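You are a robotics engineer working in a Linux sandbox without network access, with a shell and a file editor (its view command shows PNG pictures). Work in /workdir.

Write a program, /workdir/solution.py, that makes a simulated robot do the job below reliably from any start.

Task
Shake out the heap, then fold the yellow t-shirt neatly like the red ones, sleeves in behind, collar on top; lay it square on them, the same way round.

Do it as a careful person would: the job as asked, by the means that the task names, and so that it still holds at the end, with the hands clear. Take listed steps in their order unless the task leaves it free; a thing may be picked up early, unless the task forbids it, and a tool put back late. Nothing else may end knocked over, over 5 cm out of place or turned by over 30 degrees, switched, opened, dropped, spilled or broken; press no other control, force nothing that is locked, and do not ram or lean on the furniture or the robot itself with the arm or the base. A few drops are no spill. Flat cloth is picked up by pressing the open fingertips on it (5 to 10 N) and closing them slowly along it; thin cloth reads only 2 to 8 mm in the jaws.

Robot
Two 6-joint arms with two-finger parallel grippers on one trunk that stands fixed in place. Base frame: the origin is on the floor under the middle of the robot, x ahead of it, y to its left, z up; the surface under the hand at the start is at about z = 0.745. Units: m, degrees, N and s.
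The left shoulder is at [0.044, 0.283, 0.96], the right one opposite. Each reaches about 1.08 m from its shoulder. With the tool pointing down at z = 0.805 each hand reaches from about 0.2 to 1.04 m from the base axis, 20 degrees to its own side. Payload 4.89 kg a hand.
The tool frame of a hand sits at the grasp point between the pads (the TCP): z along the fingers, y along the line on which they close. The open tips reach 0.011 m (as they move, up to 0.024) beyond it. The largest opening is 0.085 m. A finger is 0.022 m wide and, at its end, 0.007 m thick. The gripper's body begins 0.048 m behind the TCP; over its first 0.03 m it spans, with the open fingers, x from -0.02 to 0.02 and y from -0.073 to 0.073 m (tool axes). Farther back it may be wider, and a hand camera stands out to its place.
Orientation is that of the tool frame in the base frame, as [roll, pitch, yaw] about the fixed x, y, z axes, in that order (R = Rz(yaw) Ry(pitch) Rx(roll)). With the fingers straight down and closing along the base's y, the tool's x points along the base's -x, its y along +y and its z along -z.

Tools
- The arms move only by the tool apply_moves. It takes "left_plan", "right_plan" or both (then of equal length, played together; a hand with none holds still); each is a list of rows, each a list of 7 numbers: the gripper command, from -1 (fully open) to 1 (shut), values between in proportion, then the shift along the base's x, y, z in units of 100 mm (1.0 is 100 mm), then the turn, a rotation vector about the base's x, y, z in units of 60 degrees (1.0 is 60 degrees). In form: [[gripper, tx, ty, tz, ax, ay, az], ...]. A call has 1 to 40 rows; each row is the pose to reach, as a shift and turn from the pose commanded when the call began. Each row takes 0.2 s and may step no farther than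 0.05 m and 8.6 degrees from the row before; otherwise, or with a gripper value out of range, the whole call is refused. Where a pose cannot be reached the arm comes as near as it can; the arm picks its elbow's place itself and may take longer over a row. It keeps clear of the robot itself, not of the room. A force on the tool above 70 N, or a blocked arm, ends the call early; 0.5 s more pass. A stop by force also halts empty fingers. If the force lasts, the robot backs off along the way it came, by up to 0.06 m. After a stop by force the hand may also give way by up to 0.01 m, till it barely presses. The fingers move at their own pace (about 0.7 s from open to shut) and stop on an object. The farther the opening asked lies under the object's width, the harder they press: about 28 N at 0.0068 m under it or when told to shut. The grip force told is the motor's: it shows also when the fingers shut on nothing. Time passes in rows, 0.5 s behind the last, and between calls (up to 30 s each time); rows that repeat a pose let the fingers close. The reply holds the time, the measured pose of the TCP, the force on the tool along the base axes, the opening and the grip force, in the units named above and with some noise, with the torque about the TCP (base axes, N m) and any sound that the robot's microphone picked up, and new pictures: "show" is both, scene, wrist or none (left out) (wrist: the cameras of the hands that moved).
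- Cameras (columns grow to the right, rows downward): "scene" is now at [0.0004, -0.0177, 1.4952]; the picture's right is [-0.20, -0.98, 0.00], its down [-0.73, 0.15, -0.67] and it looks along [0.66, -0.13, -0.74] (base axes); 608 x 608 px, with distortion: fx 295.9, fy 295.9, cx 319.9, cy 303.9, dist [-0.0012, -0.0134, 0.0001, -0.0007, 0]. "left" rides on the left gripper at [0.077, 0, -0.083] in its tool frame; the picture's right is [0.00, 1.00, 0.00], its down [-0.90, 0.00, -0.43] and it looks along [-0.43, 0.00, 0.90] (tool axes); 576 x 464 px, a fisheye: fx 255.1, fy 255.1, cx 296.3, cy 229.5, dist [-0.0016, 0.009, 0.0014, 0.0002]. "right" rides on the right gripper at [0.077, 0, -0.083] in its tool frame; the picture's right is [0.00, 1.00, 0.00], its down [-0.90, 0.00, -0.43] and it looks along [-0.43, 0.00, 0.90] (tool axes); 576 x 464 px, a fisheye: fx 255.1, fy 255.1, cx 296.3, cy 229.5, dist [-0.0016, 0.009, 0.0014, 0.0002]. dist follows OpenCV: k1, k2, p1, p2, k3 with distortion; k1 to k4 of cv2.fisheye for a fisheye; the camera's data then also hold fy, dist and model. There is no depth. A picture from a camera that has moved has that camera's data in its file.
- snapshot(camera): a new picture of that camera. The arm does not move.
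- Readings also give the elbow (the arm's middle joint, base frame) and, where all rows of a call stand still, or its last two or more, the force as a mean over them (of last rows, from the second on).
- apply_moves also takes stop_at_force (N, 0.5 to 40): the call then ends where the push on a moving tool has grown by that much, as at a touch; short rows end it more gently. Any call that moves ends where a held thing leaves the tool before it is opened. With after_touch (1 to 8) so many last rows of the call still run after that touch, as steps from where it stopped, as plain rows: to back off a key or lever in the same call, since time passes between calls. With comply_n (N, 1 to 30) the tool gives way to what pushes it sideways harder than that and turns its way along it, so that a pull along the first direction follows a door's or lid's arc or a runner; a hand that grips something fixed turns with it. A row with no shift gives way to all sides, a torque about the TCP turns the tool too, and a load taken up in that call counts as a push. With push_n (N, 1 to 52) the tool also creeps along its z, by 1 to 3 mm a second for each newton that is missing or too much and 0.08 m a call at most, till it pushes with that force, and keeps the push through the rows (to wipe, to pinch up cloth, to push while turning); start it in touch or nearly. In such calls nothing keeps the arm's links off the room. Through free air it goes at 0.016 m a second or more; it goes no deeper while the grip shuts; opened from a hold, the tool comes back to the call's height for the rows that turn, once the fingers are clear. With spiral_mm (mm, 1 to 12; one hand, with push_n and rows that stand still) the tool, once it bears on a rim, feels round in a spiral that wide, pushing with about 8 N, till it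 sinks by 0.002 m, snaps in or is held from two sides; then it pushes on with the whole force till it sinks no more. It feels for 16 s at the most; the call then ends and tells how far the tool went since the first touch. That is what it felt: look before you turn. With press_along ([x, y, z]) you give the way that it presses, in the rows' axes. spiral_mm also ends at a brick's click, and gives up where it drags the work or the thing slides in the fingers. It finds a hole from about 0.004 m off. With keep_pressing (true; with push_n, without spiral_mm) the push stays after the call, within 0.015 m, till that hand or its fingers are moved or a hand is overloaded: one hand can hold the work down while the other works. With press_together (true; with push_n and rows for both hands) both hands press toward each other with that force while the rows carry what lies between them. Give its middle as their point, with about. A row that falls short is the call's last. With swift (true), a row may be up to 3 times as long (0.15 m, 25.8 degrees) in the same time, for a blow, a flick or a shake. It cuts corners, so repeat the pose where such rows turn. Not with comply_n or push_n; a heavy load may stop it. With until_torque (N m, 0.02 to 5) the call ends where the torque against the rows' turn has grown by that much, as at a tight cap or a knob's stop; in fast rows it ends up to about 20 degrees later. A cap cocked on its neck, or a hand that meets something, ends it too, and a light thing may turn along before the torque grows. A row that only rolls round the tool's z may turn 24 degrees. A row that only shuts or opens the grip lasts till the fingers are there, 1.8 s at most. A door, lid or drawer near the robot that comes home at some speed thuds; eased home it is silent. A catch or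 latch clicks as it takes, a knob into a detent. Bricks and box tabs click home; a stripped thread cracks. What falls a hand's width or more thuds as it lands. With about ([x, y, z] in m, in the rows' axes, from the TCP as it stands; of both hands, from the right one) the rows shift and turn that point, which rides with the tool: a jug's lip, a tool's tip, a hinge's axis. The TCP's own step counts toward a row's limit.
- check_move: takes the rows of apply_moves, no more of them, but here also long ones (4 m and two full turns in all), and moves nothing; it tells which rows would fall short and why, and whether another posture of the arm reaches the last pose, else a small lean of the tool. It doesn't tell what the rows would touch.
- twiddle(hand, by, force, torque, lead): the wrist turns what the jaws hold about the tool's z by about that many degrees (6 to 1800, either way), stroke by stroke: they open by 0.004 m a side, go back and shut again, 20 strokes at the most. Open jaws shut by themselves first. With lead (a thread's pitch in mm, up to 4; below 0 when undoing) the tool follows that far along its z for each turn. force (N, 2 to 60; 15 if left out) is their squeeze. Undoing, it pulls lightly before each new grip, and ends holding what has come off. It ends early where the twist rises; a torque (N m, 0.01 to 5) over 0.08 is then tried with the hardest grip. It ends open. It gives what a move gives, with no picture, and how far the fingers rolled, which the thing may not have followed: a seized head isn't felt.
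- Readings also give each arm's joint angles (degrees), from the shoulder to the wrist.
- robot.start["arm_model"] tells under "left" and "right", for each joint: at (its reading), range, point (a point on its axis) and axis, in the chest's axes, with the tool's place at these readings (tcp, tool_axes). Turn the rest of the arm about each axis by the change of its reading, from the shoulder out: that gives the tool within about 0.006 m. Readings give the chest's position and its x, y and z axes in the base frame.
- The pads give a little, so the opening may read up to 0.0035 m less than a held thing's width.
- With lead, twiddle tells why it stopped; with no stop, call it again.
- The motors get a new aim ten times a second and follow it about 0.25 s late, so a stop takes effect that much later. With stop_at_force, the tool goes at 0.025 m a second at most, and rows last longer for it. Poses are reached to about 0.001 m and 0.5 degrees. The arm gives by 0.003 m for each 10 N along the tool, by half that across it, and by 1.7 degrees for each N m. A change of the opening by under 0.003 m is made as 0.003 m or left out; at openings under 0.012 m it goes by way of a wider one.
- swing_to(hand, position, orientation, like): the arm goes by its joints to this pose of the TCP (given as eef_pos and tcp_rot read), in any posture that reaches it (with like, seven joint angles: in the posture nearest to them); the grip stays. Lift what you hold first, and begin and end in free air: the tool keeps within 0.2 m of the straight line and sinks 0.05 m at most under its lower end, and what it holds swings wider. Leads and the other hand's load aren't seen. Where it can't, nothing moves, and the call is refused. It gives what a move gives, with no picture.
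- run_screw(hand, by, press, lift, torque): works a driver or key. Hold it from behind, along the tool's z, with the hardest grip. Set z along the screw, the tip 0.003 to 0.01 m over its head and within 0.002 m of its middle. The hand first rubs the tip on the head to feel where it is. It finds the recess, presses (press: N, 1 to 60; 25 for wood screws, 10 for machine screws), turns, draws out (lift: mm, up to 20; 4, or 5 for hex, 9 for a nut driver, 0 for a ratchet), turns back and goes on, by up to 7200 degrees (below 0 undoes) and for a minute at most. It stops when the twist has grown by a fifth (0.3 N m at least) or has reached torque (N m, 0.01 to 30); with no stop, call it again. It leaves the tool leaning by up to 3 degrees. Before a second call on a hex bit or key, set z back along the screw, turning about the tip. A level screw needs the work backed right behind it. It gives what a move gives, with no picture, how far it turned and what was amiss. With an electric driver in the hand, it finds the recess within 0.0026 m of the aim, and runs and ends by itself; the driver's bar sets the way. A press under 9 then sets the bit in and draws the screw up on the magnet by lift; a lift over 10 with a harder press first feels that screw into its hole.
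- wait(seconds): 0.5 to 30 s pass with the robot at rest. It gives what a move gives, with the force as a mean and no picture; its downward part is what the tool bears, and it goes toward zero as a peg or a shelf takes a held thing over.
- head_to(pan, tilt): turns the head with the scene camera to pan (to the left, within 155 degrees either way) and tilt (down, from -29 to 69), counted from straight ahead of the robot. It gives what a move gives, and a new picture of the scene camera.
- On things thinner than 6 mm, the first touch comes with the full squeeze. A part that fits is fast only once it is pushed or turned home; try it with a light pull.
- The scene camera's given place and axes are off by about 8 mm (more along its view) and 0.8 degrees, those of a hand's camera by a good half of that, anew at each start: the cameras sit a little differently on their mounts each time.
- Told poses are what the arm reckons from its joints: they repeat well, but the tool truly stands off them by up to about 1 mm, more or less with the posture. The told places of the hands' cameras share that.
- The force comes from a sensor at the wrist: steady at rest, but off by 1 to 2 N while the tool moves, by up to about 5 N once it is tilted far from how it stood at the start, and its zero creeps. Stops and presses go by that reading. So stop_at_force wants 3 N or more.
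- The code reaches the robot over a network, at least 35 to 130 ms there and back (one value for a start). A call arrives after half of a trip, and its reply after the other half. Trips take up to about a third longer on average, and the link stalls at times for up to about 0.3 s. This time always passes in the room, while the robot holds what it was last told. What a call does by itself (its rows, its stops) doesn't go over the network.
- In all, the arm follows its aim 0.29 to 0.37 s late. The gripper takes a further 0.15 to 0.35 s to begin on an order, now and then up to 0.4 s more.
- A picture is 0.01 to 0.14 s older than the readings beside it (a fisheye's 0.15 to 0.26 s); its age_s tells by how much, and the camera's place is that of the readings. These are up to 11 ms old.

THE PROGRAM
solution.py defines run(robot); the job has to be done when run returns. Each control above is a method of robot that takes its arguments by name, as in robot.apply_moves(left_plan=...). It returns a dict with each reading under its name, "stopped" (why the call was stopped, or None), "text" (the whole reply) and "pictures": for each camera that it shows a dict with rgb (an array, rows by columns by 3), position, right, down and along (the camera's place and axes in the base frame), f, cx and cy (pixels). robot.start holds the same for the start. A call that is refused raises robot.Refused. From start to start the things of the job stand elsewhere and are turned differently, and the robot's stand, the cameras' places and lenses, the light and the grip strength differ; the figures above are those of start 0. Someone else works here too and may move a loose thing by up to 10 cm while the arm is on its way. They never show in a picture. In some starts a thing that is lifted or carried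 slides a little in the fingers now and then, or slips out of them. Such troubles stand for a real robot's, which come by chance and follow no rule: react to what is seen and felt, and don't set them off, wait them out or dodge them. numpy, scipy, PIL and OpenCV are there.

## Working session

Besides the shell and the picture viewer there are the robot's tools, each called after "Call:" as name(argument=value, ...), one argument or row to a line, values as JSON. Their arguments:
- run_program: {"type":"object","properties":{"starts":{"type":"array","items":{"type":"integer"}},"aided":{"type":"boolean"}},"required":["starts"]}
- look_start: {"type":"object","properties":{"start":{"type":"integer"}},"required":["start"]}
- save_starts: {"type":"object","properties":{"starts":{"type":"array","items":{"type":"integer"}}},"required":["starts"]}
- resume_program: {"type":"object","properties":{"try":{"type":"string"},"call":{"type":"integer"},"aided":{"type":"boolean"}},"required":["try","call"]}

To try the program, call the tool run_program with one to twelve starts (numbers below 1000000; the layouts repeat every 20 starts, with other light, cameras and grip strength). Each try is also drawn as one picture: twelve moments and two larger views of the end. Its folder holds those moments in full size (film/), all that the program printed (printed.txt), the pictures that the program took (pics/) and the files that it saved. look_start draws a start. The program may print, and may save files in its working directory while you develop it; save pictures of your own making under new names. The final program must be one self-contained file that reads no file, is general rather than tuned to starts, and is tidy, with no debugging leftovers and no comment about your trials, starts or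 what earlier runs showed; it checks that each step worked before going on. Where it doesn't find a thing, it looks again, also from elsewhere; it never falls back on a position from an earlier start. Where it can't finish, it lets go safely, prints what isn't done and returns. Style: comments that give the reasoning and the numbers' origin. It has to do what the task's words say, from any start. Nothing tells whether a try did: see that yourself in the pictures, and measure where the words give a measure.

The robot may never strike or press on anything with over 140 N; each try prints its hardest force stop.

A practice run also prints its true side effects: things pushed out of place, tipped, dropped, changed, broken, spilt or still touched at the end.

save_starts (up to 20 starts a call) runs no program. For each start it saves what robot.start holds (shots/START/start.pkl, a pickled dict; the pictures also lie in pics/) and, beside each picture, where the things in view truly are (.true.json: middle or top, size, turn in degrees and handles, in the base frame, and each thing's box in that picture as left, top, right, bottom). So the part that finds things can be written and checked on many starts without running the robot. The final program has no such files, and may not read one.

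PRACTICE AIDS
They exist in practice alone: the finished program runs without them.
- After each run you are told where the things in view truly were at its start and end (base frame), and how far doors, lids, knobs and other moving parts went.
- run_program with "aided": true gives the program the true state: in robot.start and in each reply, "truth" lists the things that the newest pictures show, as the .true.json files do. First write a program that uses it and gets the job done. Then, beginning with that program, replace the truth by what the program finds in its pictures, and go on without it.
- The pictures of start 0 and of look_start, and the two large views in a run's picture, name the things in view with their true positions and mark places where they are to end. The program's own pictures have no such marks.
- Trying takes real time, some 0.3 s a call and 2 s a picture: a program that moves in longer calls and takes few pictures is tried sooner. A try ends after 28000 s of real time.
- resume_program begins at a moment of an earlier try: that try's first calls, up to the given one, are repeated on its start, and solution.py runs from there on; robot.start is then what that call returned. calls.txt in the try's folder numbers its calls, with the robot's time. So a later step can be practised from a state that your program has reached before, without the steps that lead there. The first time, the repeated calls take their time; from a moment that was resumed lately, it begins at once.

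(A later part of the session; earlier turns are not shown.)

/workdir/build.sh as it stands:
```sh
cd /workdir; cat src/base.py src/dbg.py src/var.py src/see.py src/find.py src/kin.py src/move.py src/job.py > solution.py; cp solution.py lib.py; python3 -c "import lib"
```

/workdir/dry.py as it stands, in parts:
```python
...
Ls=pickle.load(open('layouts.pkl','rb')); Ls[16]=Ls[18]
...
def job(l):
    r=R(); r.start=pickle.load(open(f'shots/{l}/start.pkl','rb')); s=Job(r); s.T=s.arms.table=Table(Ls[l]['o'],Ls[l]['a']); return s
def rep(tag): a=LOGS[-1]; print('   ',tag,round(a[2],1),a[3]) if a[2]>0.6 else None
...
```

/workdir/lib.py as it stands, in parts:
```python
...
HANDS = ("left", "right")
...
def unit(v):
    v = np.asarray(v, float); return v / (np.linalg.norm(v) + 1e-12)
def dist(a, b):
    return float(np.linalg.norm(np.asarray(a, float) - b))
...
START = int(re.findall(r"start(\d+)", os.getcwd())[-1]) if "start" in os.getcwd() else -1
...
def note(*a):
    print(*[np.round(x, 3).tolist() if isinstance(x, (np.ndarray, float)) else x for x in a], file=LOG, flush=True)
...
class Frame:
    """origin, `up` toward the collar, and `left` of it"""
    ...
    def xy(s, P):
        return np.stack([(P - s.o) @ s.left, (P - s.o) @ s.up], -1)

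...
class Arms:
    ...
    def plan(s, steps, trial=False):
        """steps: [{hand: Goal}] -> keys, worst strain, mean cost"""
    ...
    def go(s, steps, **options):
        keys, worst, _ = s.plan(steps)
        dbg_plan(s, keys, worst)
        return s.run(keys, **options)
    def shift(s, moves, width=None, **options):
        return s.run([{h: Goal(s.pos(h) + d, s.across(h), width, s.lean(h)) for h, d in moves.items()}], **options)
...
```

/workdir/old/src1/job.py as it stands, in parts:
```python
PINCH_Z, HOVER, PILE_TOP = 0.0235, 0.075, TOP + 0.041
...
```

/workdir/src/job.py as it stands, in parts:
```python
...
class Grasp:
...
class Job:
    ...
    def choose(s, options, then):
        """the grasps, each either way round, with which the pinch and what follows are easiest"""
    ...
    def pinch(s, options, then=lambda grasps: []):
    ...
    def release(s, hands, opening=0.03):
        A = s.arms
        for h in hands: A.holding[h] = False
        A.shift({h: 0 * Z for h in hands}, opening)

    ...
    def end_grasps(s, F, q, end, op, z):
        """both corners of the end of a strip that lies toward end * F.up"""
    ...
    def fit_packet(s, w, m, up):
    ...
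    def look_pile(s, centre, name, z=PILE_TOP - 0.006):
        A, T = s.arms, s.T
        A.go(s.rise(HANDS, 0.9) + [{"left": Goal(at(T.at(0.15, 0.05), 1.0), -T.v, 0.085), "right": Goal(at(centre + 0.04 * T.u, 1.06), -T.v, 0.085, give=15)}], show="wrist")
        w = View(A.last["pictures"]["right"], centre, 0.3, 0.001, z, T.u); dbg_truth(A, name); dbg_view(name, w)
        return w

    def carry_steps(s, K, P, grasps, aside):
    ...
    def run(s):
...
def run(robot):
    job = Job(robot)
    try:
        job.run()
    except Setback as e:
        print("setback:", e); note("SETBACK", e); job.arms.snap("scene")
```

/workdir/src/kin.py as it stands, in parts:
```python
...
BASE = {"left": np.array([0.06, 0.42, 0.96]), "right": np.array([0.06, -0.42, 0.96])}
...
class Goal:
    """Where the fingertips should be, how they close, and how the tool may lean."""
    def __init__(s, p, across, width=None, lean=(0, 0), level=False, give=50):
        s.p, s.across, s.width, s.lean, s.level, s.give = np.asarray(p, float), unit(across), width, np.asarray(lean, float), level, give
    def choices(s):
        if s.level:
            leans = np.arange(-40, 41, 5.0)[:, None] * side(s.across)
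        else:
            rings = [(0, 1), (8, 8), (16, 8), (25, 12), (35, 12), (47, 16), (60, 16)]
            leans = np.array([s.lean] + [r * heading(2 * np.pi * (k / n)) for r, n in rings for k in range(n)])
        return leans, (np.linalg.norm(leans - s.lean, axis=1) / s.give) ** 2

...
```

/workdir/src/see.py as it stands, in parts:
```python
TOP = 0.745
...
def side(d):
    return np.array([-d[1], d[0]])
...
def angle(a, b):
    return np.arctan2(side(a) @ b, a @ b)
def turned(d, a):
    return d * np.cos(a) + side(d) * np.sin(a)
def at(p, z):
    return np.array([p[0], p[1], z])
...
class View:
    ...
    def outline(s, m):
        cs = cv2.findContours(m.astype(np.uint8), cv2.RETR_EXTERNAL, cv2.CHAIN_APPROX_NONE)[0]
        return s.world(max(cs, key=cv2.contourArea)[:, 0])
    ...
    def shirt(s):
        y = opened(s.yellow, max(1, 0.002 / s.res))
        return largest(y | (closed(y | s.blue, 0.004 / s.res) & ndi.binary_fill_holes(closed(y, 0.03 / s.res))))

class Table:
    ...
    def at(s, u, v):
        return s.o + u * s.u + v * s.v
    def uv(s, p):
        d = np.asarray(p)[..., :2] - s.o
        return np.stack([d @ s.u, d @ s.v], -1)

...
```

```bash
cd /workdir && cat src/job.py; cat dry.py
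```

```text
import itertools
HOVER = 0.075

class Grasp:
    def __init__(s, p, axis, opening, edges=(), tip=None, z=TOP, press=6.0):
        s.p, s.across, s.opening, s.edges, s.tip, s.z, s.press = np.array(p, float), unit(axis), opening, edges, tip, z, press
    def flipped(s, k):
        return Grasp(s.p, k * s.across, s.opening, s.edges, s.tip, s.z, s.press)
    def goal(s, dz=0.0):
        return Goal(at(s.p, s.z + dz), s.across, s.opening, level=True, give=35)

class Job:
    def __init__(s, robot):
        s.robot, s.arms = robot, Arms(robot)

    def survey(s):
        cams = list(s.robot.start["pictures"].values())
        w = View(s.robot.start["pictures"]["scene"], [0.65, -0.1], 0.7, 0.004, TOP + 0.03)
        heap = w.xy[w.shirt()].mean(0)
        s.T, q = find_table(cams, heap); s.arms.table = s.T
        note("table", s.T.o, np.degrees(s.T.angle), q)
        return heap

    def rise(s, hands, z):
        A = s.arms
        return [{h: Goal(at(A.pos(h), max(z, A.pos(h)[2])), A.across(h), None, A.lean(h)) for h in hands}] if any(A.pos(h)[2] < z - 0.02 for h in hands) else []

    def overview(s, centre=None, name="look", z=TOP + 0.003):
        A, T = s.arms, s.T
        c = T.at(0.23, 0.25) if centre is None else centre
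        A.go(s.rise(HANDS, 0.84) + [{"left": Goal(at(T.at(0.15, -0.12), 1.05), -T.v, 0.085), "right": Goal(at(c, 1.12), -T.v, 0.085, give=15)}], show="wrist")
        w = View(A.last["pictures"]["right"], c, 0.42, 0.002, z, T.u); m = w.shirt()
        dbg_truth(A, name); dbg_view(name, w)
        return w, m

    def aim(s, g, cam):
        """correct a grasp from the hand's own close view"""
        w = View(cam, g.p, 0.09, 0.001, g.z + 0.004); m = closed(opened(w.yellow, 2), 3)
        p = g.p.copy()
        if g.tip is not None:
            d, inset, depth = g.tip; q = w.xy - g.p
            near = largest(m & (abs(q @ side(d)) < 0.05) & (abs(q @ d - inset) < 0.045))
            if not near.any(): raise Setback("the cloth is not where it was")
            p = end_of(w.xy[near], d, depth) - inset * d
        for d, inset in g.edges:
            back = sum((-0.012 * e for e, _ in g.edges if e is not d), np.zeros(2))
            run = np.arange(-0.035, 0.04, 0.001) + inset
            line = w.value(m, g.p + back + run[:, None, None] * d + np.linspace(-0.008, 0.008, 7)[:, None] * side(d)).mean(1)
            if line.max() < 0.5 or line[-4:].mean() > 0.5:
                dbg_view("aimfail", w, m, [g.p]); raise Setback("the cloth is not where it was")
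            p += d * (run[np.nonzero(line > 0.5)[0][-1]] - inset)
        dbg_view("aim", w, m, [g.p, p]); note("  aim", p - g.p)
        return p

    def choose(s, options, then):
        """the grasps, each either way round, with which the pinch and what follows are easiest"""
        best = None
        for grasps in options:
            for signs in itertools.product((1, -1), repeat=len(grasps)):
                trial = {h: g.flipped(k) for (h, g), k in zip(grasps.items(), signs)}
                keys, worst, cost = s.arms.plan([{h: g.goal(dz) for h, g in trial.items()} for dz in (HOVER, 0)] + then(trial), trial=True)
                cost += worst + 0.03 * sum(abs(s.arms.turn(h, s.arms.now(h), keys[0][h])) for h in trial)
                if best is None or cost < best[0]: best = (cost, worst, trial, keys)
        note("  choice", best[0], best[1], dbg_terms(s.arms, best[3]))
        return best[2]

    def pinch(s, options, then=lambda grasps: []):
        A = s.arms; grasps = s.choose(options, then); hands = list(grasps)
        key = A.plan([{h: g.goal() for h, g in grasps.items()}], trial=True)[0][0]
        A.go(s.rise(hands, TOP + HOVER) + [{h: Goal(g.p + HOVER * Z, g.across, g.width, g.lean, give=20) for h, g in key.items()}], show="wrist")
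        free = {h: A.force(h)[2] for h in hands}
        for h, g in grasps.items():
            g.p = s.aim(g, A.last["pictures"][h])
        corner = {h: 0.009 * np.sin(np.radians(np.linalg.norm(key[h].lean))) for h in hands}
        A.run([{h: Goal(at(g.p, g.z + corner[h] + dz), g.across, None, key[h].lean) for h, g in grasps.items()} for dz in (0.03, 0.008, 0.0005)])
        for _ in range(3):
            miss = {h: grasps[h].press - (A.force(h)[2] - free[h]) for h in hands}
            if all(abs(e) < 3 for e in miss.values()): break
            A.shift({h: -Z * np.clip(e * 0.0004, -0.005, 0.003) for h, e in miss.items()})
        A.shift({h: 0 * Z for h in hands}, SHUT, show="wrist" if V("pics") else "none")
        for h in hands:
            A.holding[h] = A.last[h + "_gripper_width"] > 0.0012
            grasps[h].lean = key[h].lean
        if not all(A.holding[h] for h in hands):
            raise Setback("a pinch caught no cloth")
        return grasps

    def release(s, hands, opening=0.03):
        A = s.arms
        for h in hands: A.holding[h] = False
        A.shift({h: 0 * Z for h in hands}, opening)

    def shake(s, hands, d, swing=0.1):
        A = s.arms
        moves = [-swing * k * at(d, 0.0) for k in (1, 1, 0, 0, 1, 1, 0, 0, 0)]
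        A.send({h: [(A.aim[h][0] + m, A.aim[h][1], SHUT) for m in moves] for h in hands}, swift=True)

    def pair(s, mid, along, gap, z, across, dz=0.0):
        """goals for both hands, `gap` apart on a line along which the right hand lies"""
        return {h: Goal(at(mid + k * along * gap / 2, z + (dz if k > 0 else 0)), across[h]) for h, k in (("left", -1), ("right", 1))}

    def tauten(s, most):
        A = s.arms; d = A.pos("right") - A.pos("left"); more = (most - np.linalg.norm(d)) / 2
        A.shift({"left": -unit(d) * more, "right": unit(d) * more}, stop_at_force=3.5)
        if A.last["stopped"]: A.shift({"left": unit(d) * 0.007, "right": -unit(d) * 0.007})
        return dist(A.pos("right"), A.pos("left"))

    def spread(s, gap, hang=0.34):
        A, T = s.arms, s.T
        across = {h: A.across(h) for h in HANDS}
        g = lambda u, z, gap, dz=0: s.pair(T.at(u, 0.22), T.v, gap, z, across, dz)
        A.go([g(0.27, TOP + 0.2, min(gap, dist(A.pos("left"), A.pos("right"))) - 0.04), g(0.28, TOP + hang + 0.06, gap - 0.05)])
        gap = s.tauten(gap + 0.03); note("gap", gap)
        s.shake(HANDS, T.u)
        A.go([g(0.38, TOP + hang + 0.02, gap), g(0.16, TOP + 0.11, gap), g(0.11, TOP + 0.032, gap, 0.03)])

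    def unfold(s, w, m):
        A, T = s.arms, s.T
        tip, d = find_tip(w, m)
        s.pinch([{"right": Grasp(tip - 0.018 * d, side(d), 0.05, tip=(d, 0.018, 0.025), z=TOP + 0.002)}])
        a = A.across("right")
        A.go([{"right": Goal(at(A.pos("right"), 0.88), a)}, {"right": Goal(at(T.at(0.25, 0.2), 1.08), a)}, {"right": Goal(at(T.at(0.25, 0.18), 1.315), a)}])
        s.shake(["right"], T.u, 0.08)
        A.go([{"right": Goal(at(T.at(0.25, 0.11), 1.275), a)}, {"right": Goal(at(T.at(0.25, 0.45), 1.025), a)}])
        A.go([{"left": Goal(at(T.at(0.25, 0.08), 0.93), T.u, 0.085)}], show="wrist")
        w = View(A.last["pictures"]["left"], T.at(0.25, 0.15), 0.22, 0.002, TOP + 0.004); m = w.shirt()
        tip = end_of(w.xy[m], -T.v, 0.008); dbg_view("dangle", w, m, [tip]); dbg_truth(A, "dangle")
        s.pinch([{"left": Grasp(tip + 0.014 * T.v, T.u, 0.036, tip=(-T.v, 0.014, 0.008))}])
        s.spread(0.49)
        line = A.pos("left")[:2], A.pos("right")[:2]
        s.release(["left"])
        A.go(s.rise(["left"], 0.86) + [{"left": Goal(at(T.at(0.25, 0.12), 1.03), -T.v, 0.085)}], show="wrist")
        w = View(A.last["pictures"]["left"], T.at(0.25, 0.2), 0.36, 0.002, TOP + 0.004); m = w.shirt()
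        dbg_truth(A, "spread"); dbg_view("spread", w, m)
        if find_hem(w, m) is not None:
            s.release(["right"]); return
        P = w.xy[m]; out = (P - line[0]) @ T.u
        d = unit(T.u - 0.5 * T.v); far = P[out > out.max() - 0.06]
        tip = end_of(far, d)
        s.pinch([{"left": Grasp(tip - 0.02 * d, side(d), 0.045, tip=(d, 0.02, 0.02))}])
        s.spread(0.45)
        s.release(HANDS)

    def lay_steps(s, grasps, hem_u, mid_v):
        T = s.T; a, b = grasps["left"], grasps["right"]; d = unit(b.p - a.p)
        gap = dist(a.p, b.p) - 0.015
        across = {h: T.v * np.sign(g.across @ d) for h, g in grasps.items()}
        g = lambda u, z: s.pair(T.at(u, mid_v), T.v, gap, z, across)
        near = max(hem_u - 0.47, (0.24 - T.at(0, mid_v)[0]) / T.u[0])
        return [s.pair((a.p + b.p) / 2 - 0.02 * side(d), d, gap, TOP + 0.08, {h: g.across for h, g in grasps.items()}), g(0.25, TOP + 0.28), g(0.22, TOP + 0.535),
                g(near, TOP + 0.505), g(near, TOP + 0.475), g(hem_u - 0.035, TOP + 0.037), g(hem_u, TOP + 0.007)]

    def lay_flat(s, hem):
        A, T = s.arms, s.T
        a, b, n = hem
        if (b - a) @ T.v < 0: a, b = b, a
        d = unit(b - a); op = 0.035; ins = op / 2 - 0.003
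        then = lambda grasps: s.lay_steps(grasps, 0.485, 0.23)
        grasps = s.pinch([{h: Grasp(c + ins * k * d + 0.012 * n, d, op, edges=[(-k * d, ins), (-n, 0.012)]) for h, c, k in (("left", a, 1), ("right", b, -1))}], then)
        steps = then(grasps)
        A.go(steps[:3]); s.shake(HANDS, T.u); A.go(steps[3:])
        s.release(HANDS)

    def fit_flat(s, w, m):
        hem = find_hem(w, m)
        if hem is None: raise Setback("no hem")
        a, b, n = hem; F = Frame((a + b) / 2, n); P = w.outline(m); q = F.xy(P)
        sides = [fit_line(P[(k * q[:, 0] > 0.12) & (q[:, 1] > 0.04) & (q[:, 1] < 0.24)]) for k in (1, -1)]
        up = unit(sum(d * np.sign(d @ n) for _, d in sides))
        F = Frame(meet(((sides[0][0] + sides[1][0]) / 2, up), (a, unit(b - a))), up); q = F.xy(P)
        F.length = q[:, 1].max(); F.width = abs((sides[0][0] - sides[1][0]) @ F.left)
        note("flat", F.o, F.up, F.length, F.width)
        return F

    def side_steps(s, F, k, grasps):
        steps = []
        for a in np.radians([30, 60, 90, 120, 150, 180]):
            step = {}
            for h, g in grasps.items():
                x, y = F.xy(g.p); line = V("half") + (V("halfs") if y > 0.2 else 0)
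                r = k * x - g.opening / 2 - line; t = a / np.pi
                step[h] = Goal(at(F.at(k * (line + r * np.cos(a) + 0.006 * t), y), TOP + 0.002 + 0.012 * t + 0.8 * r * np.sin(a)), g.across)
            steps.append(step)
        return steps

    def side_grasps(s, F, k, q):
        out = k * F.left; x, y = k * q[:, 0], q[:, 1]
        ys = V("sleeve_y"); xs = x[abs(y - ys) < 0.008].max()
        xh = np.median(x[(x > 0.1) & (y > 0.02) & (y < 0.05)])
        yh = np.median(y[(x > xh - 0.04) & (x < xh - 0.015) & (y < 0.03)]) + 0.02
        op = V("open"); ins = op / 2 - 0.003
        spots = [Grasp(F.at(k * (xs - ins), ys), out, op, edges=[(out, ins)]), Grasp(F.at(k * (xh - ins), yh), out, op, edges=[(out, ins)])]
        return [dict(zip(HANDS, spots)), dict(zip(HANDS, spots[::-1]))]

    def fold_side(s, F, k, w, m):
        A = s.arms; then = lambda grasps: s.side_steps(F, k, grasps)
        grasps = s.pinch(s.side_grasps(F, k, F.xy(w.outline(m))), then)
        A.go(then(grasps), step=0.03)
        s.release(HANDS, 0.02)
        A.shift({h: at(-k * F.left * V("sweep"), -0.002) for h in HANDS})

    def fit_strip(s, w, m, F):
        P = w.outline(m); q = F.xy(P); L = q[:, 1].max()
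        sides = [fit_line(P[(k * q[:, 0] > 0.05) & (q[:, 1] > 0.03) & (q[:, 1] < L - 0.06)]) for k in (1, -1)]
        up = unit(sum(d * np.sign(d @ F.up) for _, d in sides))
        hem = fit_line(P[(abs(q[:, 0]) < 0.085) & (q[:, 1] < 0.04)])
        G = Frame(meet(((sides[0][0] + sides[1][0]) / 2, up), hem), up); q = G.xy(P)
        G.length = q[:, 1].max()
        G.widths = np.array([np.ptp(q[abs(q[:, 1] - y) < 0.01, 0]) for y in np.linspace(0.025, G.length - 0.06, 6)])
        note("strip", G.o, G.up, G.length, G.widths)
        return G

    def end_grasps(s, F, q, end, op, z):
        """both corners of the end of a strip that lies toward end * F.up"""
        spots = []; d = end * F.up
        for k in (1, -1):
            x, y = k * q[:, 0], end * q[:, 1]; out = k * F.left; top = y.max()
            xe = np.median(x[(x > 0.05) & (y > top - 0.09) & (y < top - 0.05)]) - 0.018
            ye = y[abs(x - xe) < 0.006].max(); ins = op / 2 - 0.003
            spots.append(Grasp(F.at(k * xe, end * (ye - ins)), d, op, edges=[(out, 0.018), (d, ins)], z=z))
        return [dict(zip(HANDS, spots)), dict(zip(HANDS, spots[::-1]))]

    def half_steps(s, G, grasps, pull):
        """collar end up (which pulls the strip `pull` nearer), over, and down on the hem"""
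        steps = []
        for a in np.radians([20, 45, 70, 90, 110, 135, 160, 180]):
            step = {}
            for h, g in grasps.items():
                x, y = G.xy(g.p); t = a / np.pi
                y0, y1 = y - g.opening / 2 + pull, g.opening - 0.003 - V("over") + pull; r = (y0 - y1) / 2
                up = 0.7 * r * np.sin(a)
                yt = y1 + r * (1 + np.cos(a))
                if yt > y + 0.3 * pull:
                    up, yt = up + 1.2 * (yt - y - 0.3 * pull), y + 0.3 * pull
                step[h] = Goal(at(G.at(x, yt), TOP + 0.004 + 0.016 * t + up), g.across)
            steps.append(step)
        return steps

    def fold_half(s, G, w, m):
        A = s.arms; options = s.end_grasps(G, G.xy(w.outline(m)), 1, V("open2"), TOP + 0.001)
        pulls = (0, 0.05, 0.1, 0.15)
        grasps = s.pinch(options, lambda grasps: s.half_steps(G, grasps, 0.1)[3:])
        costs = [sum(A.plan(s.half_steps(G, grasps, pull), trial=True)[1:]) + 2 * pull for pull in pulls]
        pull = pulls[np.argmin(costs)] if V("pull") is None else V("pull"); note("  pull", pull, np.array(costs))
        steps = s.half_steps(G, grasps, pull)
        A.go(steps[:6], step=0.035, show="both")
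        shift = {}
        for h, g in grasps.items():
            end = steps[-1][h].p[:2]; ins = g.opening - 0.003 - V("over")
            shift[h] = s.aim(Grasp(end, G.up, 0, edges=[(-G.up, ins)]), A.last["pictures"][h]) - end
        for step in steps[6:]:
            for h in HANDS: step[h].p[:2] += shift[h]
        A.go(steps[6:], step=0.03, show="wrist" if V("pics") else "none")
        s.release(HANDS, 0.022)
        A.shift({h: at(-G.up * 0.04, 0.0) for h in HANDS})
        return G.at(0, pull + 0.11)

    def fit_packet(s, w, m, up):
        P = w.outline(m); best = None
        for a in np.radians(np.arange(-25, 25.1, 0.5)) + np.arctan2(up[1], up[0]):
            q = Frame([0, 0], heading(a)).xy(P); lo, hi = np.percentile(q, 8, axis=0), np.percentile(q, 92, axis=0)
            e = np.minimum(np.minimum(abs(q - lo), abs(q - hi)).min(1), 0.012).mean()
            if best is None or e < best[0]: best = (e, a, lo, hi, q.min(0), q.max(0))
        _, a, lo, hi, least, most = best
        F = Frame([0, 0], heading(a)); F = Frame(F.at(*(lo + hi) / 2), F.up); F.size = hi - lo; F.out = np.r_[lo - least, most - hi]
        note("packet", F.o, np.degrees(a), F.size, "out", F.out)
        return F

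    def look_pile(s, centre, name, z=PILE_TOP - 0.006):
        A, T = s.arms, s.T
        A.go(s.rise(HANDS, 0.9) + [{"left": Goal(at(T.at(0.15, 0.05), 1.0), -T.v, 0.085), "right": Goal(at(centre + 0.04 * T.u, 1.06), -T.v, 0.085, give=15)}], show="wrist")
        w = View(A.last["pictures"]["right"], centre, 0.3, 0.001, z, T.u); dbg_truth(A, name); dbg_view(name, w)
        return w

    def carry_steps(s, K, P, grasps, aside):
        L = K.size[1]; op = V("open3"); hang = L - op + 0.008
        def both(F, x0, y, z):
            return {h: Goal(at(F.at(x0 + K.xy(g.p)[0], y), z), F.up * np.sign(g.across @ K.up), None, getattr(g, "lean", (0, 0))) for h, g in grasps.items()}
        y0 = -L / 2 + op / 2; far = P.size[1] / 2 + V("far"); end = -P.size[1] / 2 + V("back")
        return [both(K, 0, y0 + 0.02, TOP + 0.07), both(K, 0, y0 + 0.1, TOP + hang - 0.03), both(K, 0, y0 + 0.15, PILE_TOP + hang + 0.02),
                both(P, aside, far, PILE_TOP + hang + 0.02), both(P, aside, far - 0.005, PILE_TOP + hang - 0.005), both(P, aside, far - 0.06, PILE_TOP + hang - 0.06),
                both(P, aside, end + 0.04, PILE_TOP + 0.065), both(P, aside, end, PILE_TOP + 0.014)]

    def stage(s, K, P, grasps):
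        for aside in np.r_[0, np.arange(0.03, 0.3, 0.015)]:
            if s.arms.plan(s.carry_steps(K, P, grasps, aside)[3:], trial=True)[1] < 0.7: break
        return aside

    def carry(s, K, P, w, m):
        A = s.arms; options = s.end_grasps(K, K.xy(w.outline(m)), -1, V("open3"), TOP + 0.002)[:1]
        aside = max(V("aside"), min(s.stage(K, P, {h: g.flipped(k) for (h, g), k in zip(options[0].items(), ks)}) for ks in ((1, 1), (1, -1), (-1, 1), (-1, -1))))
        note("  aside", aside)
        then = lambda grasps: s.carry_steps(K, P, grasps, aside)
        grasps = s.pinch(options, then); steps = then(grasps)
        A.go(steps[:4], step=0.035, show="both")
        A.go(steps[4:], step=0.025, show="both")
        s.release(HANDS, 0.025)
        A.shift({h: at(-P.up * 0.035, 0.012) for h in HANDS})
        return aside

    def drag(s, K, P):
        A = s.arms; op = V("open4"); ins = op / 2 - 0.006
        g = s.pinch([{"right": Grasp(K.at(-K.size[0] / 2 + ins, V("dragy")), K.left, op, edges=[(-K.left, ins)], z=PILE_TOP + 0.003)}])["right"]
        a = P.left * np.sign(g.across @ K.left); end = P.at(-0.107 + op - 0.014, V("dragy"))
        A.go([{"right": Goal(at(g.p, PILE_TOP + 0.02), g.across)}, {"right": Goal(at(end, PILE_TOP + 0.018), a)}], step=0.015, show="wrist")
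        s.release(["right"], 0.03)
        A.shift({"right": at(-P.left * 0.035, 0.008)})

    def run(s):
        heap = s.survey(); T = s.T
        w, m = s.overview(heap + 0.1 * T.v - 0.05 * T.u, "heap", TOP + 0.02)
        for _ in range(3):
            s.unfold(w, m)
            w, m = s.overview(name="hem"); hem = find_hem(w, m)
            if hem is not None: break
        s.lay_flat(hem)
        w, m = s.overview(name="flat"); F = s.fit_flat(w, m)
        first = 1 if F.left @ s.T.v > 0 else -1
        s.fold_side(F, first, w, m)
        w, m = s.overview(name="side1")
        s.fold_side(F, -first, w, m)
        w, m = s.overview(name="side2"); G = s.fit_strip(w, m, F)
        c = s.fold_half(G, w, m)
        P = find_pile(View(w.cam, s.T.at(0.25, 0.62), 0.3, 0.002, PILE_TOP - 0.006))
        P = find_pile(s.look_pile(P.o, "pile")); note("pile", P.o, P.up, P.size)
        w, m = s.overview(c + 0.03 * s.T.u, name="half", z=TOP + 0.01); K = s.fit_packet(w, m, -G.up)
        aside = s.carry(K, P, w, m)
        w = s.look_pile(P.at(aside, 0), "laid", PILE_TOP + 0.008); K = s.fit_packet(w, w.shirt(), P.up)
        if aside > 0:
            s.drag(K, P)
            w = s.look_pile(P.o, "end", PILE_TOP + 0.008); K = s.fit_packet(w, w.shirt(), P.up)
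        s.arms.go([{"right": Goal(at(P.at(-0.02, -0.19), PILE_TOP + 0.07), -T.v, 0.085, 45 * T.u, give=15)}], show="both")

def run(robot):
    job = Job(robot)
    try:
        job.run()
    except Setback as e:
        print("setback:", e); note("SETBACK", e); job.arms.snap("scene")
from lib import *
import lib, pickle, sys
Ls=pickle.load(open('layouts.pkl','rb')); Ls[16]=Ls[18]
class R: pass
def rect(x0,x1,y0,y1):
    xs=np.arange(x0,x1,0.002); ys=np.arange(y0,y1,0.002)
    return np.vstack([np.c_[xs,0*xs+y0],np.c_[xs,0*xs+y1],np.c_[0*ys+x0,ys],np.c_[0*ys+x1,ys]])
LOGS=[]
lib.note=lambda *a: LOGS.append(a)
def job(l):
    r=R(); r.start=pickle.load(open(f'shots/{l}/start.pkl','rb')); s=Job(r); s.T=s.arms.table=Table(Ls[l]['o'],Ls[l]['a']); return s
def rep(tag): a=LOGS[-1]; print('   ',tag,round(a[2],1),a[3]) if a[2]>0.6 else None
if __name__=='__main__':
  for l in map(int,sys.argv[1:]):
    s=job(l); T=s.T; print(l,T.o.round(2)); t0=time.time()
    s.choose([{"left":Grasp(T.at(0.39,0.07),T.v,.035),"right":Grasp(T.at(0.39,0.39),T.v,.035)}],lambda g:s.lay_steps(g,0.485,0.23)); rep('lay')
    F=Frame(T.at(0.495,0.23),-T.u); q=np.vstack([rect(-.177,.177,0,.47),rect(-.22,.22,.3,.42)])
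    for k in (1,-1):
        s.choose(s.side_grasps(F,k,q),lambda g:s.side_steps(F,k,g)); rep('side%d'%k)
    g=s.choose(s.end_grasps(F,rect(-.107,.107,0,.465),1,.035,TOP),lambda g:s.half_steps(F,g,0.1)[3:]); rep('half')
    res=[s.arms.plan(s.half_steps(F,g,p),trial=True) for p in (0,.05,.1,.15)]; k=np.argmin([r[1]+r[2]+0.1*i for i,r in enumerate(res)])
    print('    pull',k*.05,[round(float(r[1]),1) for r in res],dbg_terms(s.arms,res[k][0]))
    K=Frame(T.at(0.495-k*.05-0.11,0.23),T.u); K.size=np.array([.215,.24]); P=Frame(*Ls[l]['pile']); P.size=np.array([.215,.244])
    o=s.end_grasps(K,rect(-.107,.107,-.12,.12),-1,.04,TOP)[:1]
    aside=min(s.stage(K,P,{h:g.flipped(k) for (h,g),k in zip(o[0].items(),ks)}) for ks in ((1,1),(1,-1),(-1,1),(-1,-1)))
    s.choose(o,lambda g:s.carry_steps(K,P,g,aside)); print('    aside',round(aside,3),'t',round(time.time()-t0,1)); rep('carry')
```

```bash
cd /workdir && cat > e.py <<'EOF'
from dry import *
for l in range(20):
    L=Ls[l]; T=Table(L['o'],L['a']); o,up=L['pile']
    print(l,'corner',T.o.round(2),'ang',round(np.degrees(T.angle)),'pile',np.round(o,2),'uv',T.uv(o).round(2),'yaw',round(np.degrees(np.arctan2(up[1],up[0]))),'rel',round(np.degrees(angle(T.u,np.array(up)))), 'dL',round(dist(o,BASE['left'][:2]),2))
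EOF
python3 e.py
```

```text
0 corner [0.35 0.11] ang 0 pile [ 0.54 -0.5 ] uv [0.19 0.62] yaw -8 rel -8 dL 1.04
1 corner [0.45 0.22] ang 0 pile [ 0.64 -0.44] uv [0.2  0.65] yaw -13 rel -13 dL 1.03
2 corner [0.4  0.08] ang 0 pile [ 0.66 -0.51] uv [0.26 0.58] yaw -25 rel -25 dL 1.11
3 corner [0.4  0.07] ang -1 pile [ 0.64 -0.59] uv [0.26 0.65] yaw 27 rel 28 dL 1.16
4 corner [0.23 0.11] ang 0 pile [ 0.48 -0.57] uv [0.24 0.69] yaw -24 rel -24 dL 1.08
5 corner [0.3  0.16] ang 0 pile [ 0.55 -0.43] uv [0.25 0.59] yaw 18 rel 18 dL 0.98
6 corner [0.39 0.17] ang 0 pile [ 0.67 -0.47] uv [0.27 0.64] yaw 13 rel 12 dL 1.08
7 corner [0.35 0.21] ang 0 pile [ 0.61 -0.39] uv [0.26 0.6 ] yaw 30 rel 30 dL 0.98
8 corner [0.19 0.17] ang 0 pile [ 0.46 -0.5 ] uv [0.27 0.66] yaw 13 rel 13 dL 1.0
9 corner [ 0.44 -0.18] ang 0 pile [ 0.66 -0.85] uv [0.22 0.67] yaw 27 rel 27 dL 1.41
10 corner [0.24 0.41] ang 0 pile [ 0.43 -0.21] uv [0.19 0.63] yaw -14 rel -14 dL 0.73
11 corner [0.4  0.18] ang 0 pile [ 0.59 -0.47] uv [0.18 0.65] yaw 9 rel 8 dL 1.04
12 corner [0.19 0.06] ang 0 pile [ 0.39 -0.62] uv [0.2  0.68] yaw -19 rel -19 dL 1.09
13 corner [0.26 0.12] ang 0 pile [ 0.43 -0.53] uv [0.16 0.65] yaw -8 rel -8 dL 1.02
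14 corner [0.35 0.32] ang 0 pile [ 0.61 -0.37] uv [0.26 0.69] yaw 21 rel 20 dL 0.96
15 corner [0.45 0.06] ang 0 pile [ 0.69 -0.62] uv [0.23 0.68] yaw -15 rel -16 dL 1.21
16 corner [ 0.37 -0.1 ] ang 45 pile [ 0.94 -0.38] uv [0.2  0.61] yaw 28 rel -17 dL 1.19
17 corner [0.4  0.02] ang 0 pile [ 0.64 -0.63] uv [0.24 0.65] yaw -2 rel -2 dL 1.2
18 corner [ 0.37 -0.1 ] ang 45 pile [ 0.94 -0.38] uv [0.2  0.61] yaw 28 rel -17 dL 1.19
19 corner [0.45 0.12] ang 0 pile [ 0.68 -0.47] uv [0.23 0.59] yaw 13 rel 13 dL 1.08
```

View /workdir/start0/pics/000_scene.png

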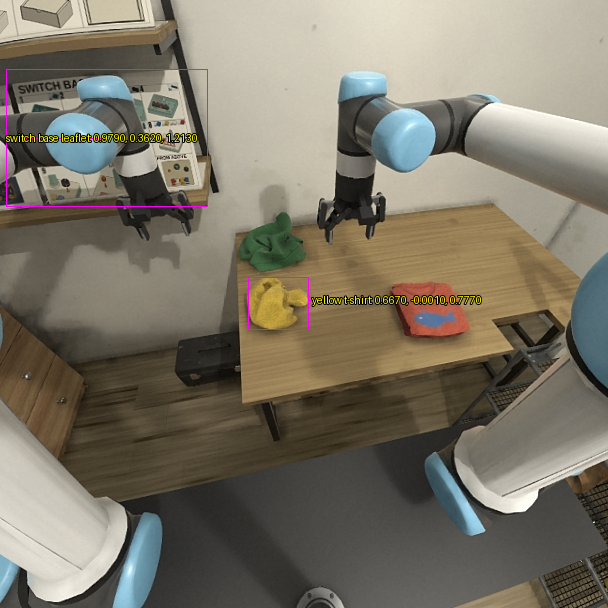

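```bash
cd /workdir && python3 - <<'EOF'
import re
s=open('src/job.py').read()
a=s.index("    def carry_steps"); b=s.index("    def run(s):")
new='''    def carry_steps(s, K, P, grasps):
        L = K.size[1]; op = V("open3"); hang = L - op + 0.008
        def both(F, y, z):
            return {h: Goal(at(F.at(K.xy(g.p)[0], y), z), F.up * np.sign(g.across @ K.up), None, getattr(g, "lean", (0, 0))) for h, g in grasps.items()}
        y0 = -L / 2 + op / 2; far = P.size[1] / 2 + V("far"); end = -P.size[1] / 2 + V("back")
        return [both(K, y0 + 0.02, TOP + 0.07), both(K, y0 + 0.1, TOP + hang - 0.03), both(K, y0 + 0.15, PILE_TOP + hang + 0.02),
                both(P, far, PILE_TOP + hang + 0.02), both(P, far - 0.005, PILE_TOP + hang - 0.005), both(P, far - 0.06, PILE_TOP + hang - 0.06),
                both(P, end + 0.04, PILE_TOP + 0.065), both(P, end, PILE_TOP + 0.014)]

    def stage(s, K, P, grasps):
        """the place nearest to the pile where both hands can lay the packet down"""
        way = turned(P.left, np.clip(angle(P.left, BASE["left"][:2] - P.at(0.09, 0.13)), 0, np.radians(V("phi"))))
        for off in np.arange(V("aside"), 0.45, 0.015):
            S = Frame(P.o + off * way, P.up); S.size = P.size
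            if s.arms.plan(s.carry_steps(K, S, grasps)[3::2], trial=True)[1] < 0.7: break
        return S

    def carry(s, K, P, w, m):
        A = s.arms; options = s.end_grasps(K, K.xy(w.outline(m)), -1, V("open3"), TOP + 0.002)[:1]
        S = min((s.stage(K, P, {h: g.flipped(k) for (h, g), k in zip(options[0].items(), ks)}) for ks in ((1, 1), (1, -1), (-1, 1), (-1, -1))), key=lambda S: dist(S.o, P.o))
        note("  stage", P.xy(S.o))
        then = lambda grasps: s.carry_steps(K, S, grasps)
        grasps = s.pinch(options, then); steps = then(grasps)
        A.go(steps[:4], step=0.035, show="both")
        A.go(steps[4:], step=0.025, show="both")
        s.release(HANDS, 0.025)
        A.shift({h: at(-P.up * 0.035, 0.012) for h in HANDS})
        return S

    def drag(s, K, P):
        A = s.arms; op = V("open4"); ins = op / 2 - 0.006
        D = P.o - K.o; turn = angle(K.up, P.up); d = unit(D)
        start = K.o - side(d) * np.clip(turn * 0.0088 / np.linalg.norm(D), -0.07, 0.07)
        q, e = K.xy(start), K.xy(K.o + d)
        reach = (K.size / 2 - ins - q * np.sign(e)) / (abs(e) + 1e-9); i = np.argmin(reach)
        hitch = q + reach[i] * e; out = (K.left, K.up)[i] * np.sign(e[i])
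        z = PILE_TOP if (abs(P.xy(K.at(*hitch))) < P.size / 2).all() else TOP
        g = s.pinch([{"right": Grasp(K.at(*hitch), out, op, edges=[(out, ins)], z=z + 0.003, press=V("press4"), tilt=-out * V("tilt"))}])["right"]
        end = P.at(*K.xy(g.p)) - turned(out, turn) * V("tuck")
        note("  drag", K.xy(P.o), np.degrees(turn), hitch)
        A.go([{"right": Goal(at(g.p, PILE_TOP + V("lift4")), g.across, None, g.lean)}, {"right": Goal(at(end, PILE_TOP + 0.018), turned(g.across, turn), None, g.lean)}], step=0.015, show="wrist")
        s.release(["right"], 0.03)
        A.shift({"right": at(turned(out, turn) * 0.035, 0.008)})

'''
s=s[:a]+new+s[b:]
s=s.replace('''        aside = s.carry(K, P, w, m)
        w = s.look_pile(P.at(aside, 0), "laid", PILE_TOP + 0.008); K = s.fit_packet(w, w.shirt(), P.up)
        if aside > 0:
''','''        S = s.carry(K, P, w, m)
        w = s.look_pile(S.o, "laid", PILE_TOP + 0.008); K = s.fit_packet(w, w.shirt(), P.up)
        if dist(K.o, P.o) > 0.015:
''')
s=s.replace('''    def __init__(s, p, axis, opening, edges=(), tip=None, z=TOP, press=6.0):
        s.p, s.across, s.opening, s.edges, s.tip, s.z, s.press = np.array(p, float), unit(axis), opening, edges, tip, z, press
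    def flipped(s, k):
        return Grasp(s.p, k * s.across, s.opening, s.edges, s.tip, s.z, s.press)
    def goal(s, dz=0.0):
        return Goal(at(s.p, s.z + dz), s.across, s.opening, level=True, give=35)''','''    def __init__(s, p, axis, opening, edges=(), tip=None, z=TOP, press=6.0, tilt=(0, 0)):
        s.p, s.across, s.opening, s.edges, s.tip, s.z, s.press, s.tilt = np.array(p, float), unit(axis), opening, edges, tip, z, press, tilt
    def flipped(s, k):
        return Grasp(s.p, k * s.across, s.opening, s.edges, s.tip, s.z, s.press, s.tilt)
    def goal(s, dz=0.0):
        return Goal(at(s.p, s.z + dz), s.across, s.opening, s.tilt, level=True, give=35)''')
s=s.replace('''        corner = {h: 0.009 * np.sin(np.radians(np.linalg.norm(key[h].lean))) for h in hands}''',
'''        corner = {h: abs(np.sin(np.radians([key[h].lean @ side(g.across), key[h].lean @ g.across]))) @ [0.009, g.opening / 2 + 0.005] for h, g in grasps.items()}''')
s=s.replace('''def end_grasps(s, F, q, end, op, z):''','''def end_grasps(s, F, q, end, op, z, tilt=0):''').replace('''edges=[(out, 0.018), (d, ins)], z=z))''','''edges=[(out, 0.018), (d, ins)], z=z, tilt=-d * tilt))''')
s=s.replace('''-1, V("open3"), TOP + 0.002)[:1]''','''-1, V("open3"), TOP + 0.002, V("tilt3"))[:1]''')
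open('src/job.py','w').write(s)
k=open('src/kin.py').read()
k=k.replace("leans = np.arange(-40, 41, 5.0)[:, None] * side(s.across)","leans = s.lean + np.arange(-40, 41, 5.0)[:, None] * side(s.across)")
open('src/kin.py','w').write(k)
d=open('dry.py').read()
d=d[:d.index("    aside=min(")]+'''    S=min((s.stage(K,P,{h:g.flipped(k) for (h,g),k in zip(o[0].items(),ks)}) for ks in ((1,1),(1,-1),(-1,1),(-1,-1))),key=lambda S:dist(S.o,P.o))
    s.choose(o,lambda g:s.carry_steps(K,S,g)); print('    stage',P.xy(S.o).round(3),'t',round(time.time()-t0,1)); rep('carry')
'''
open('dry.py','w').write(d)
EOF
cat > src/var.py <<'EOF'
DEF = dict(pics=1, sleeve_y=0.38, open=0.035, half=0.103, halfs=0.005, sweep=0.04, open2=0.035, over=0.003, pull=None, open3=0.04, tilt3=0, far=0.01, back=0.028, aside=0.0, phi=40,
           open4=0.05, tilt=12, press4=5, tuck=0.008, lift4=0.02)
VARS = {
 25: dict(), 27: dict(tilt3=12), 26: dict(sleeve_y=0.40), 20: dict(sleeve_y=0.36, tilt3=12), 31: dict(open3=0.05, back=0.035), 33: dict(open2=0.045), 34: dict(aside=0.09, phi=0),
 39: dict(aside=0.06, tilt=25), 22: dict(), 24: dict(phi=0, tilt=25), 37: dict(), 35: dict(tilt=20),
}
def V(k):
    return VARS.get(START, {}).get(k, DEF[k])
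EOF
bash build.sh && python3 dry.py 2 3 4 15 17 18 12 9
```

```text
2 [0.4  0.08]
    side1 0.7 {'crowd': (0.7, 0)}
    pull 0.0 [0.0, 0.0, 0.0, 0.0] {}
    stage [ 0.08  -0.067] t 2.9
3 [0.4  0.07]
    side1 0.6 {'crowd': (0.6, 0)}
    pull 0.0 [0.0, 0.0, 0.0, 0.0] {}
    stage [ 0.03  -0.005] t 3.0
4 [0.23 0.11]
    pull 0.0 [0.0, 0.0, 0.0, 0.0] {}
    stage [ 0.034 -0.029] t 2.5
15 [0.45 0.06]
    pull 0.0 [0.0, 0.0, 0.0, 0.0] {}
    stage [ 0.138 -0.116] t 3.5
17 [0.4  0.02]
    pull 0.0 [0.0, 0.0, 0.0, 0.0] {}
    stage [ 0.094 -0.075] t 2.9
18 [ 0.37 -0.1 ]
    side1 9.2 {'lspan': (9.2, 0)}
    pull 0.05 [0.2, 0.0, 0.0, 0.0] {}
    stage [ 0.08  -0.041] t 2.8
12 [0.19 0.06]
    half 1.1 {'lplate': (0.5, 1), 'rplate': (0.4, 1)}
    pull 0.0 [0.0, 0.0, 0.0, 0.0] {}
    stage [ 0.011 -0.01 ] t 2.3
    carry 0.7 {'lspan': (0.7, 5)}
9 [ 0.44 -0.18]
    lay 3.0 {'lspan': (2.8, 8)}
    side1 31.0 {'lspan': (31.0, 1)}
    pull 0.15000000000000002 [5.3, 1.6, 0.1, 0.0] {}
    stage [ 0.269 -0.02 ] t 4.8
    carry 0.6 {'ltop': (0.4, 9)}
```

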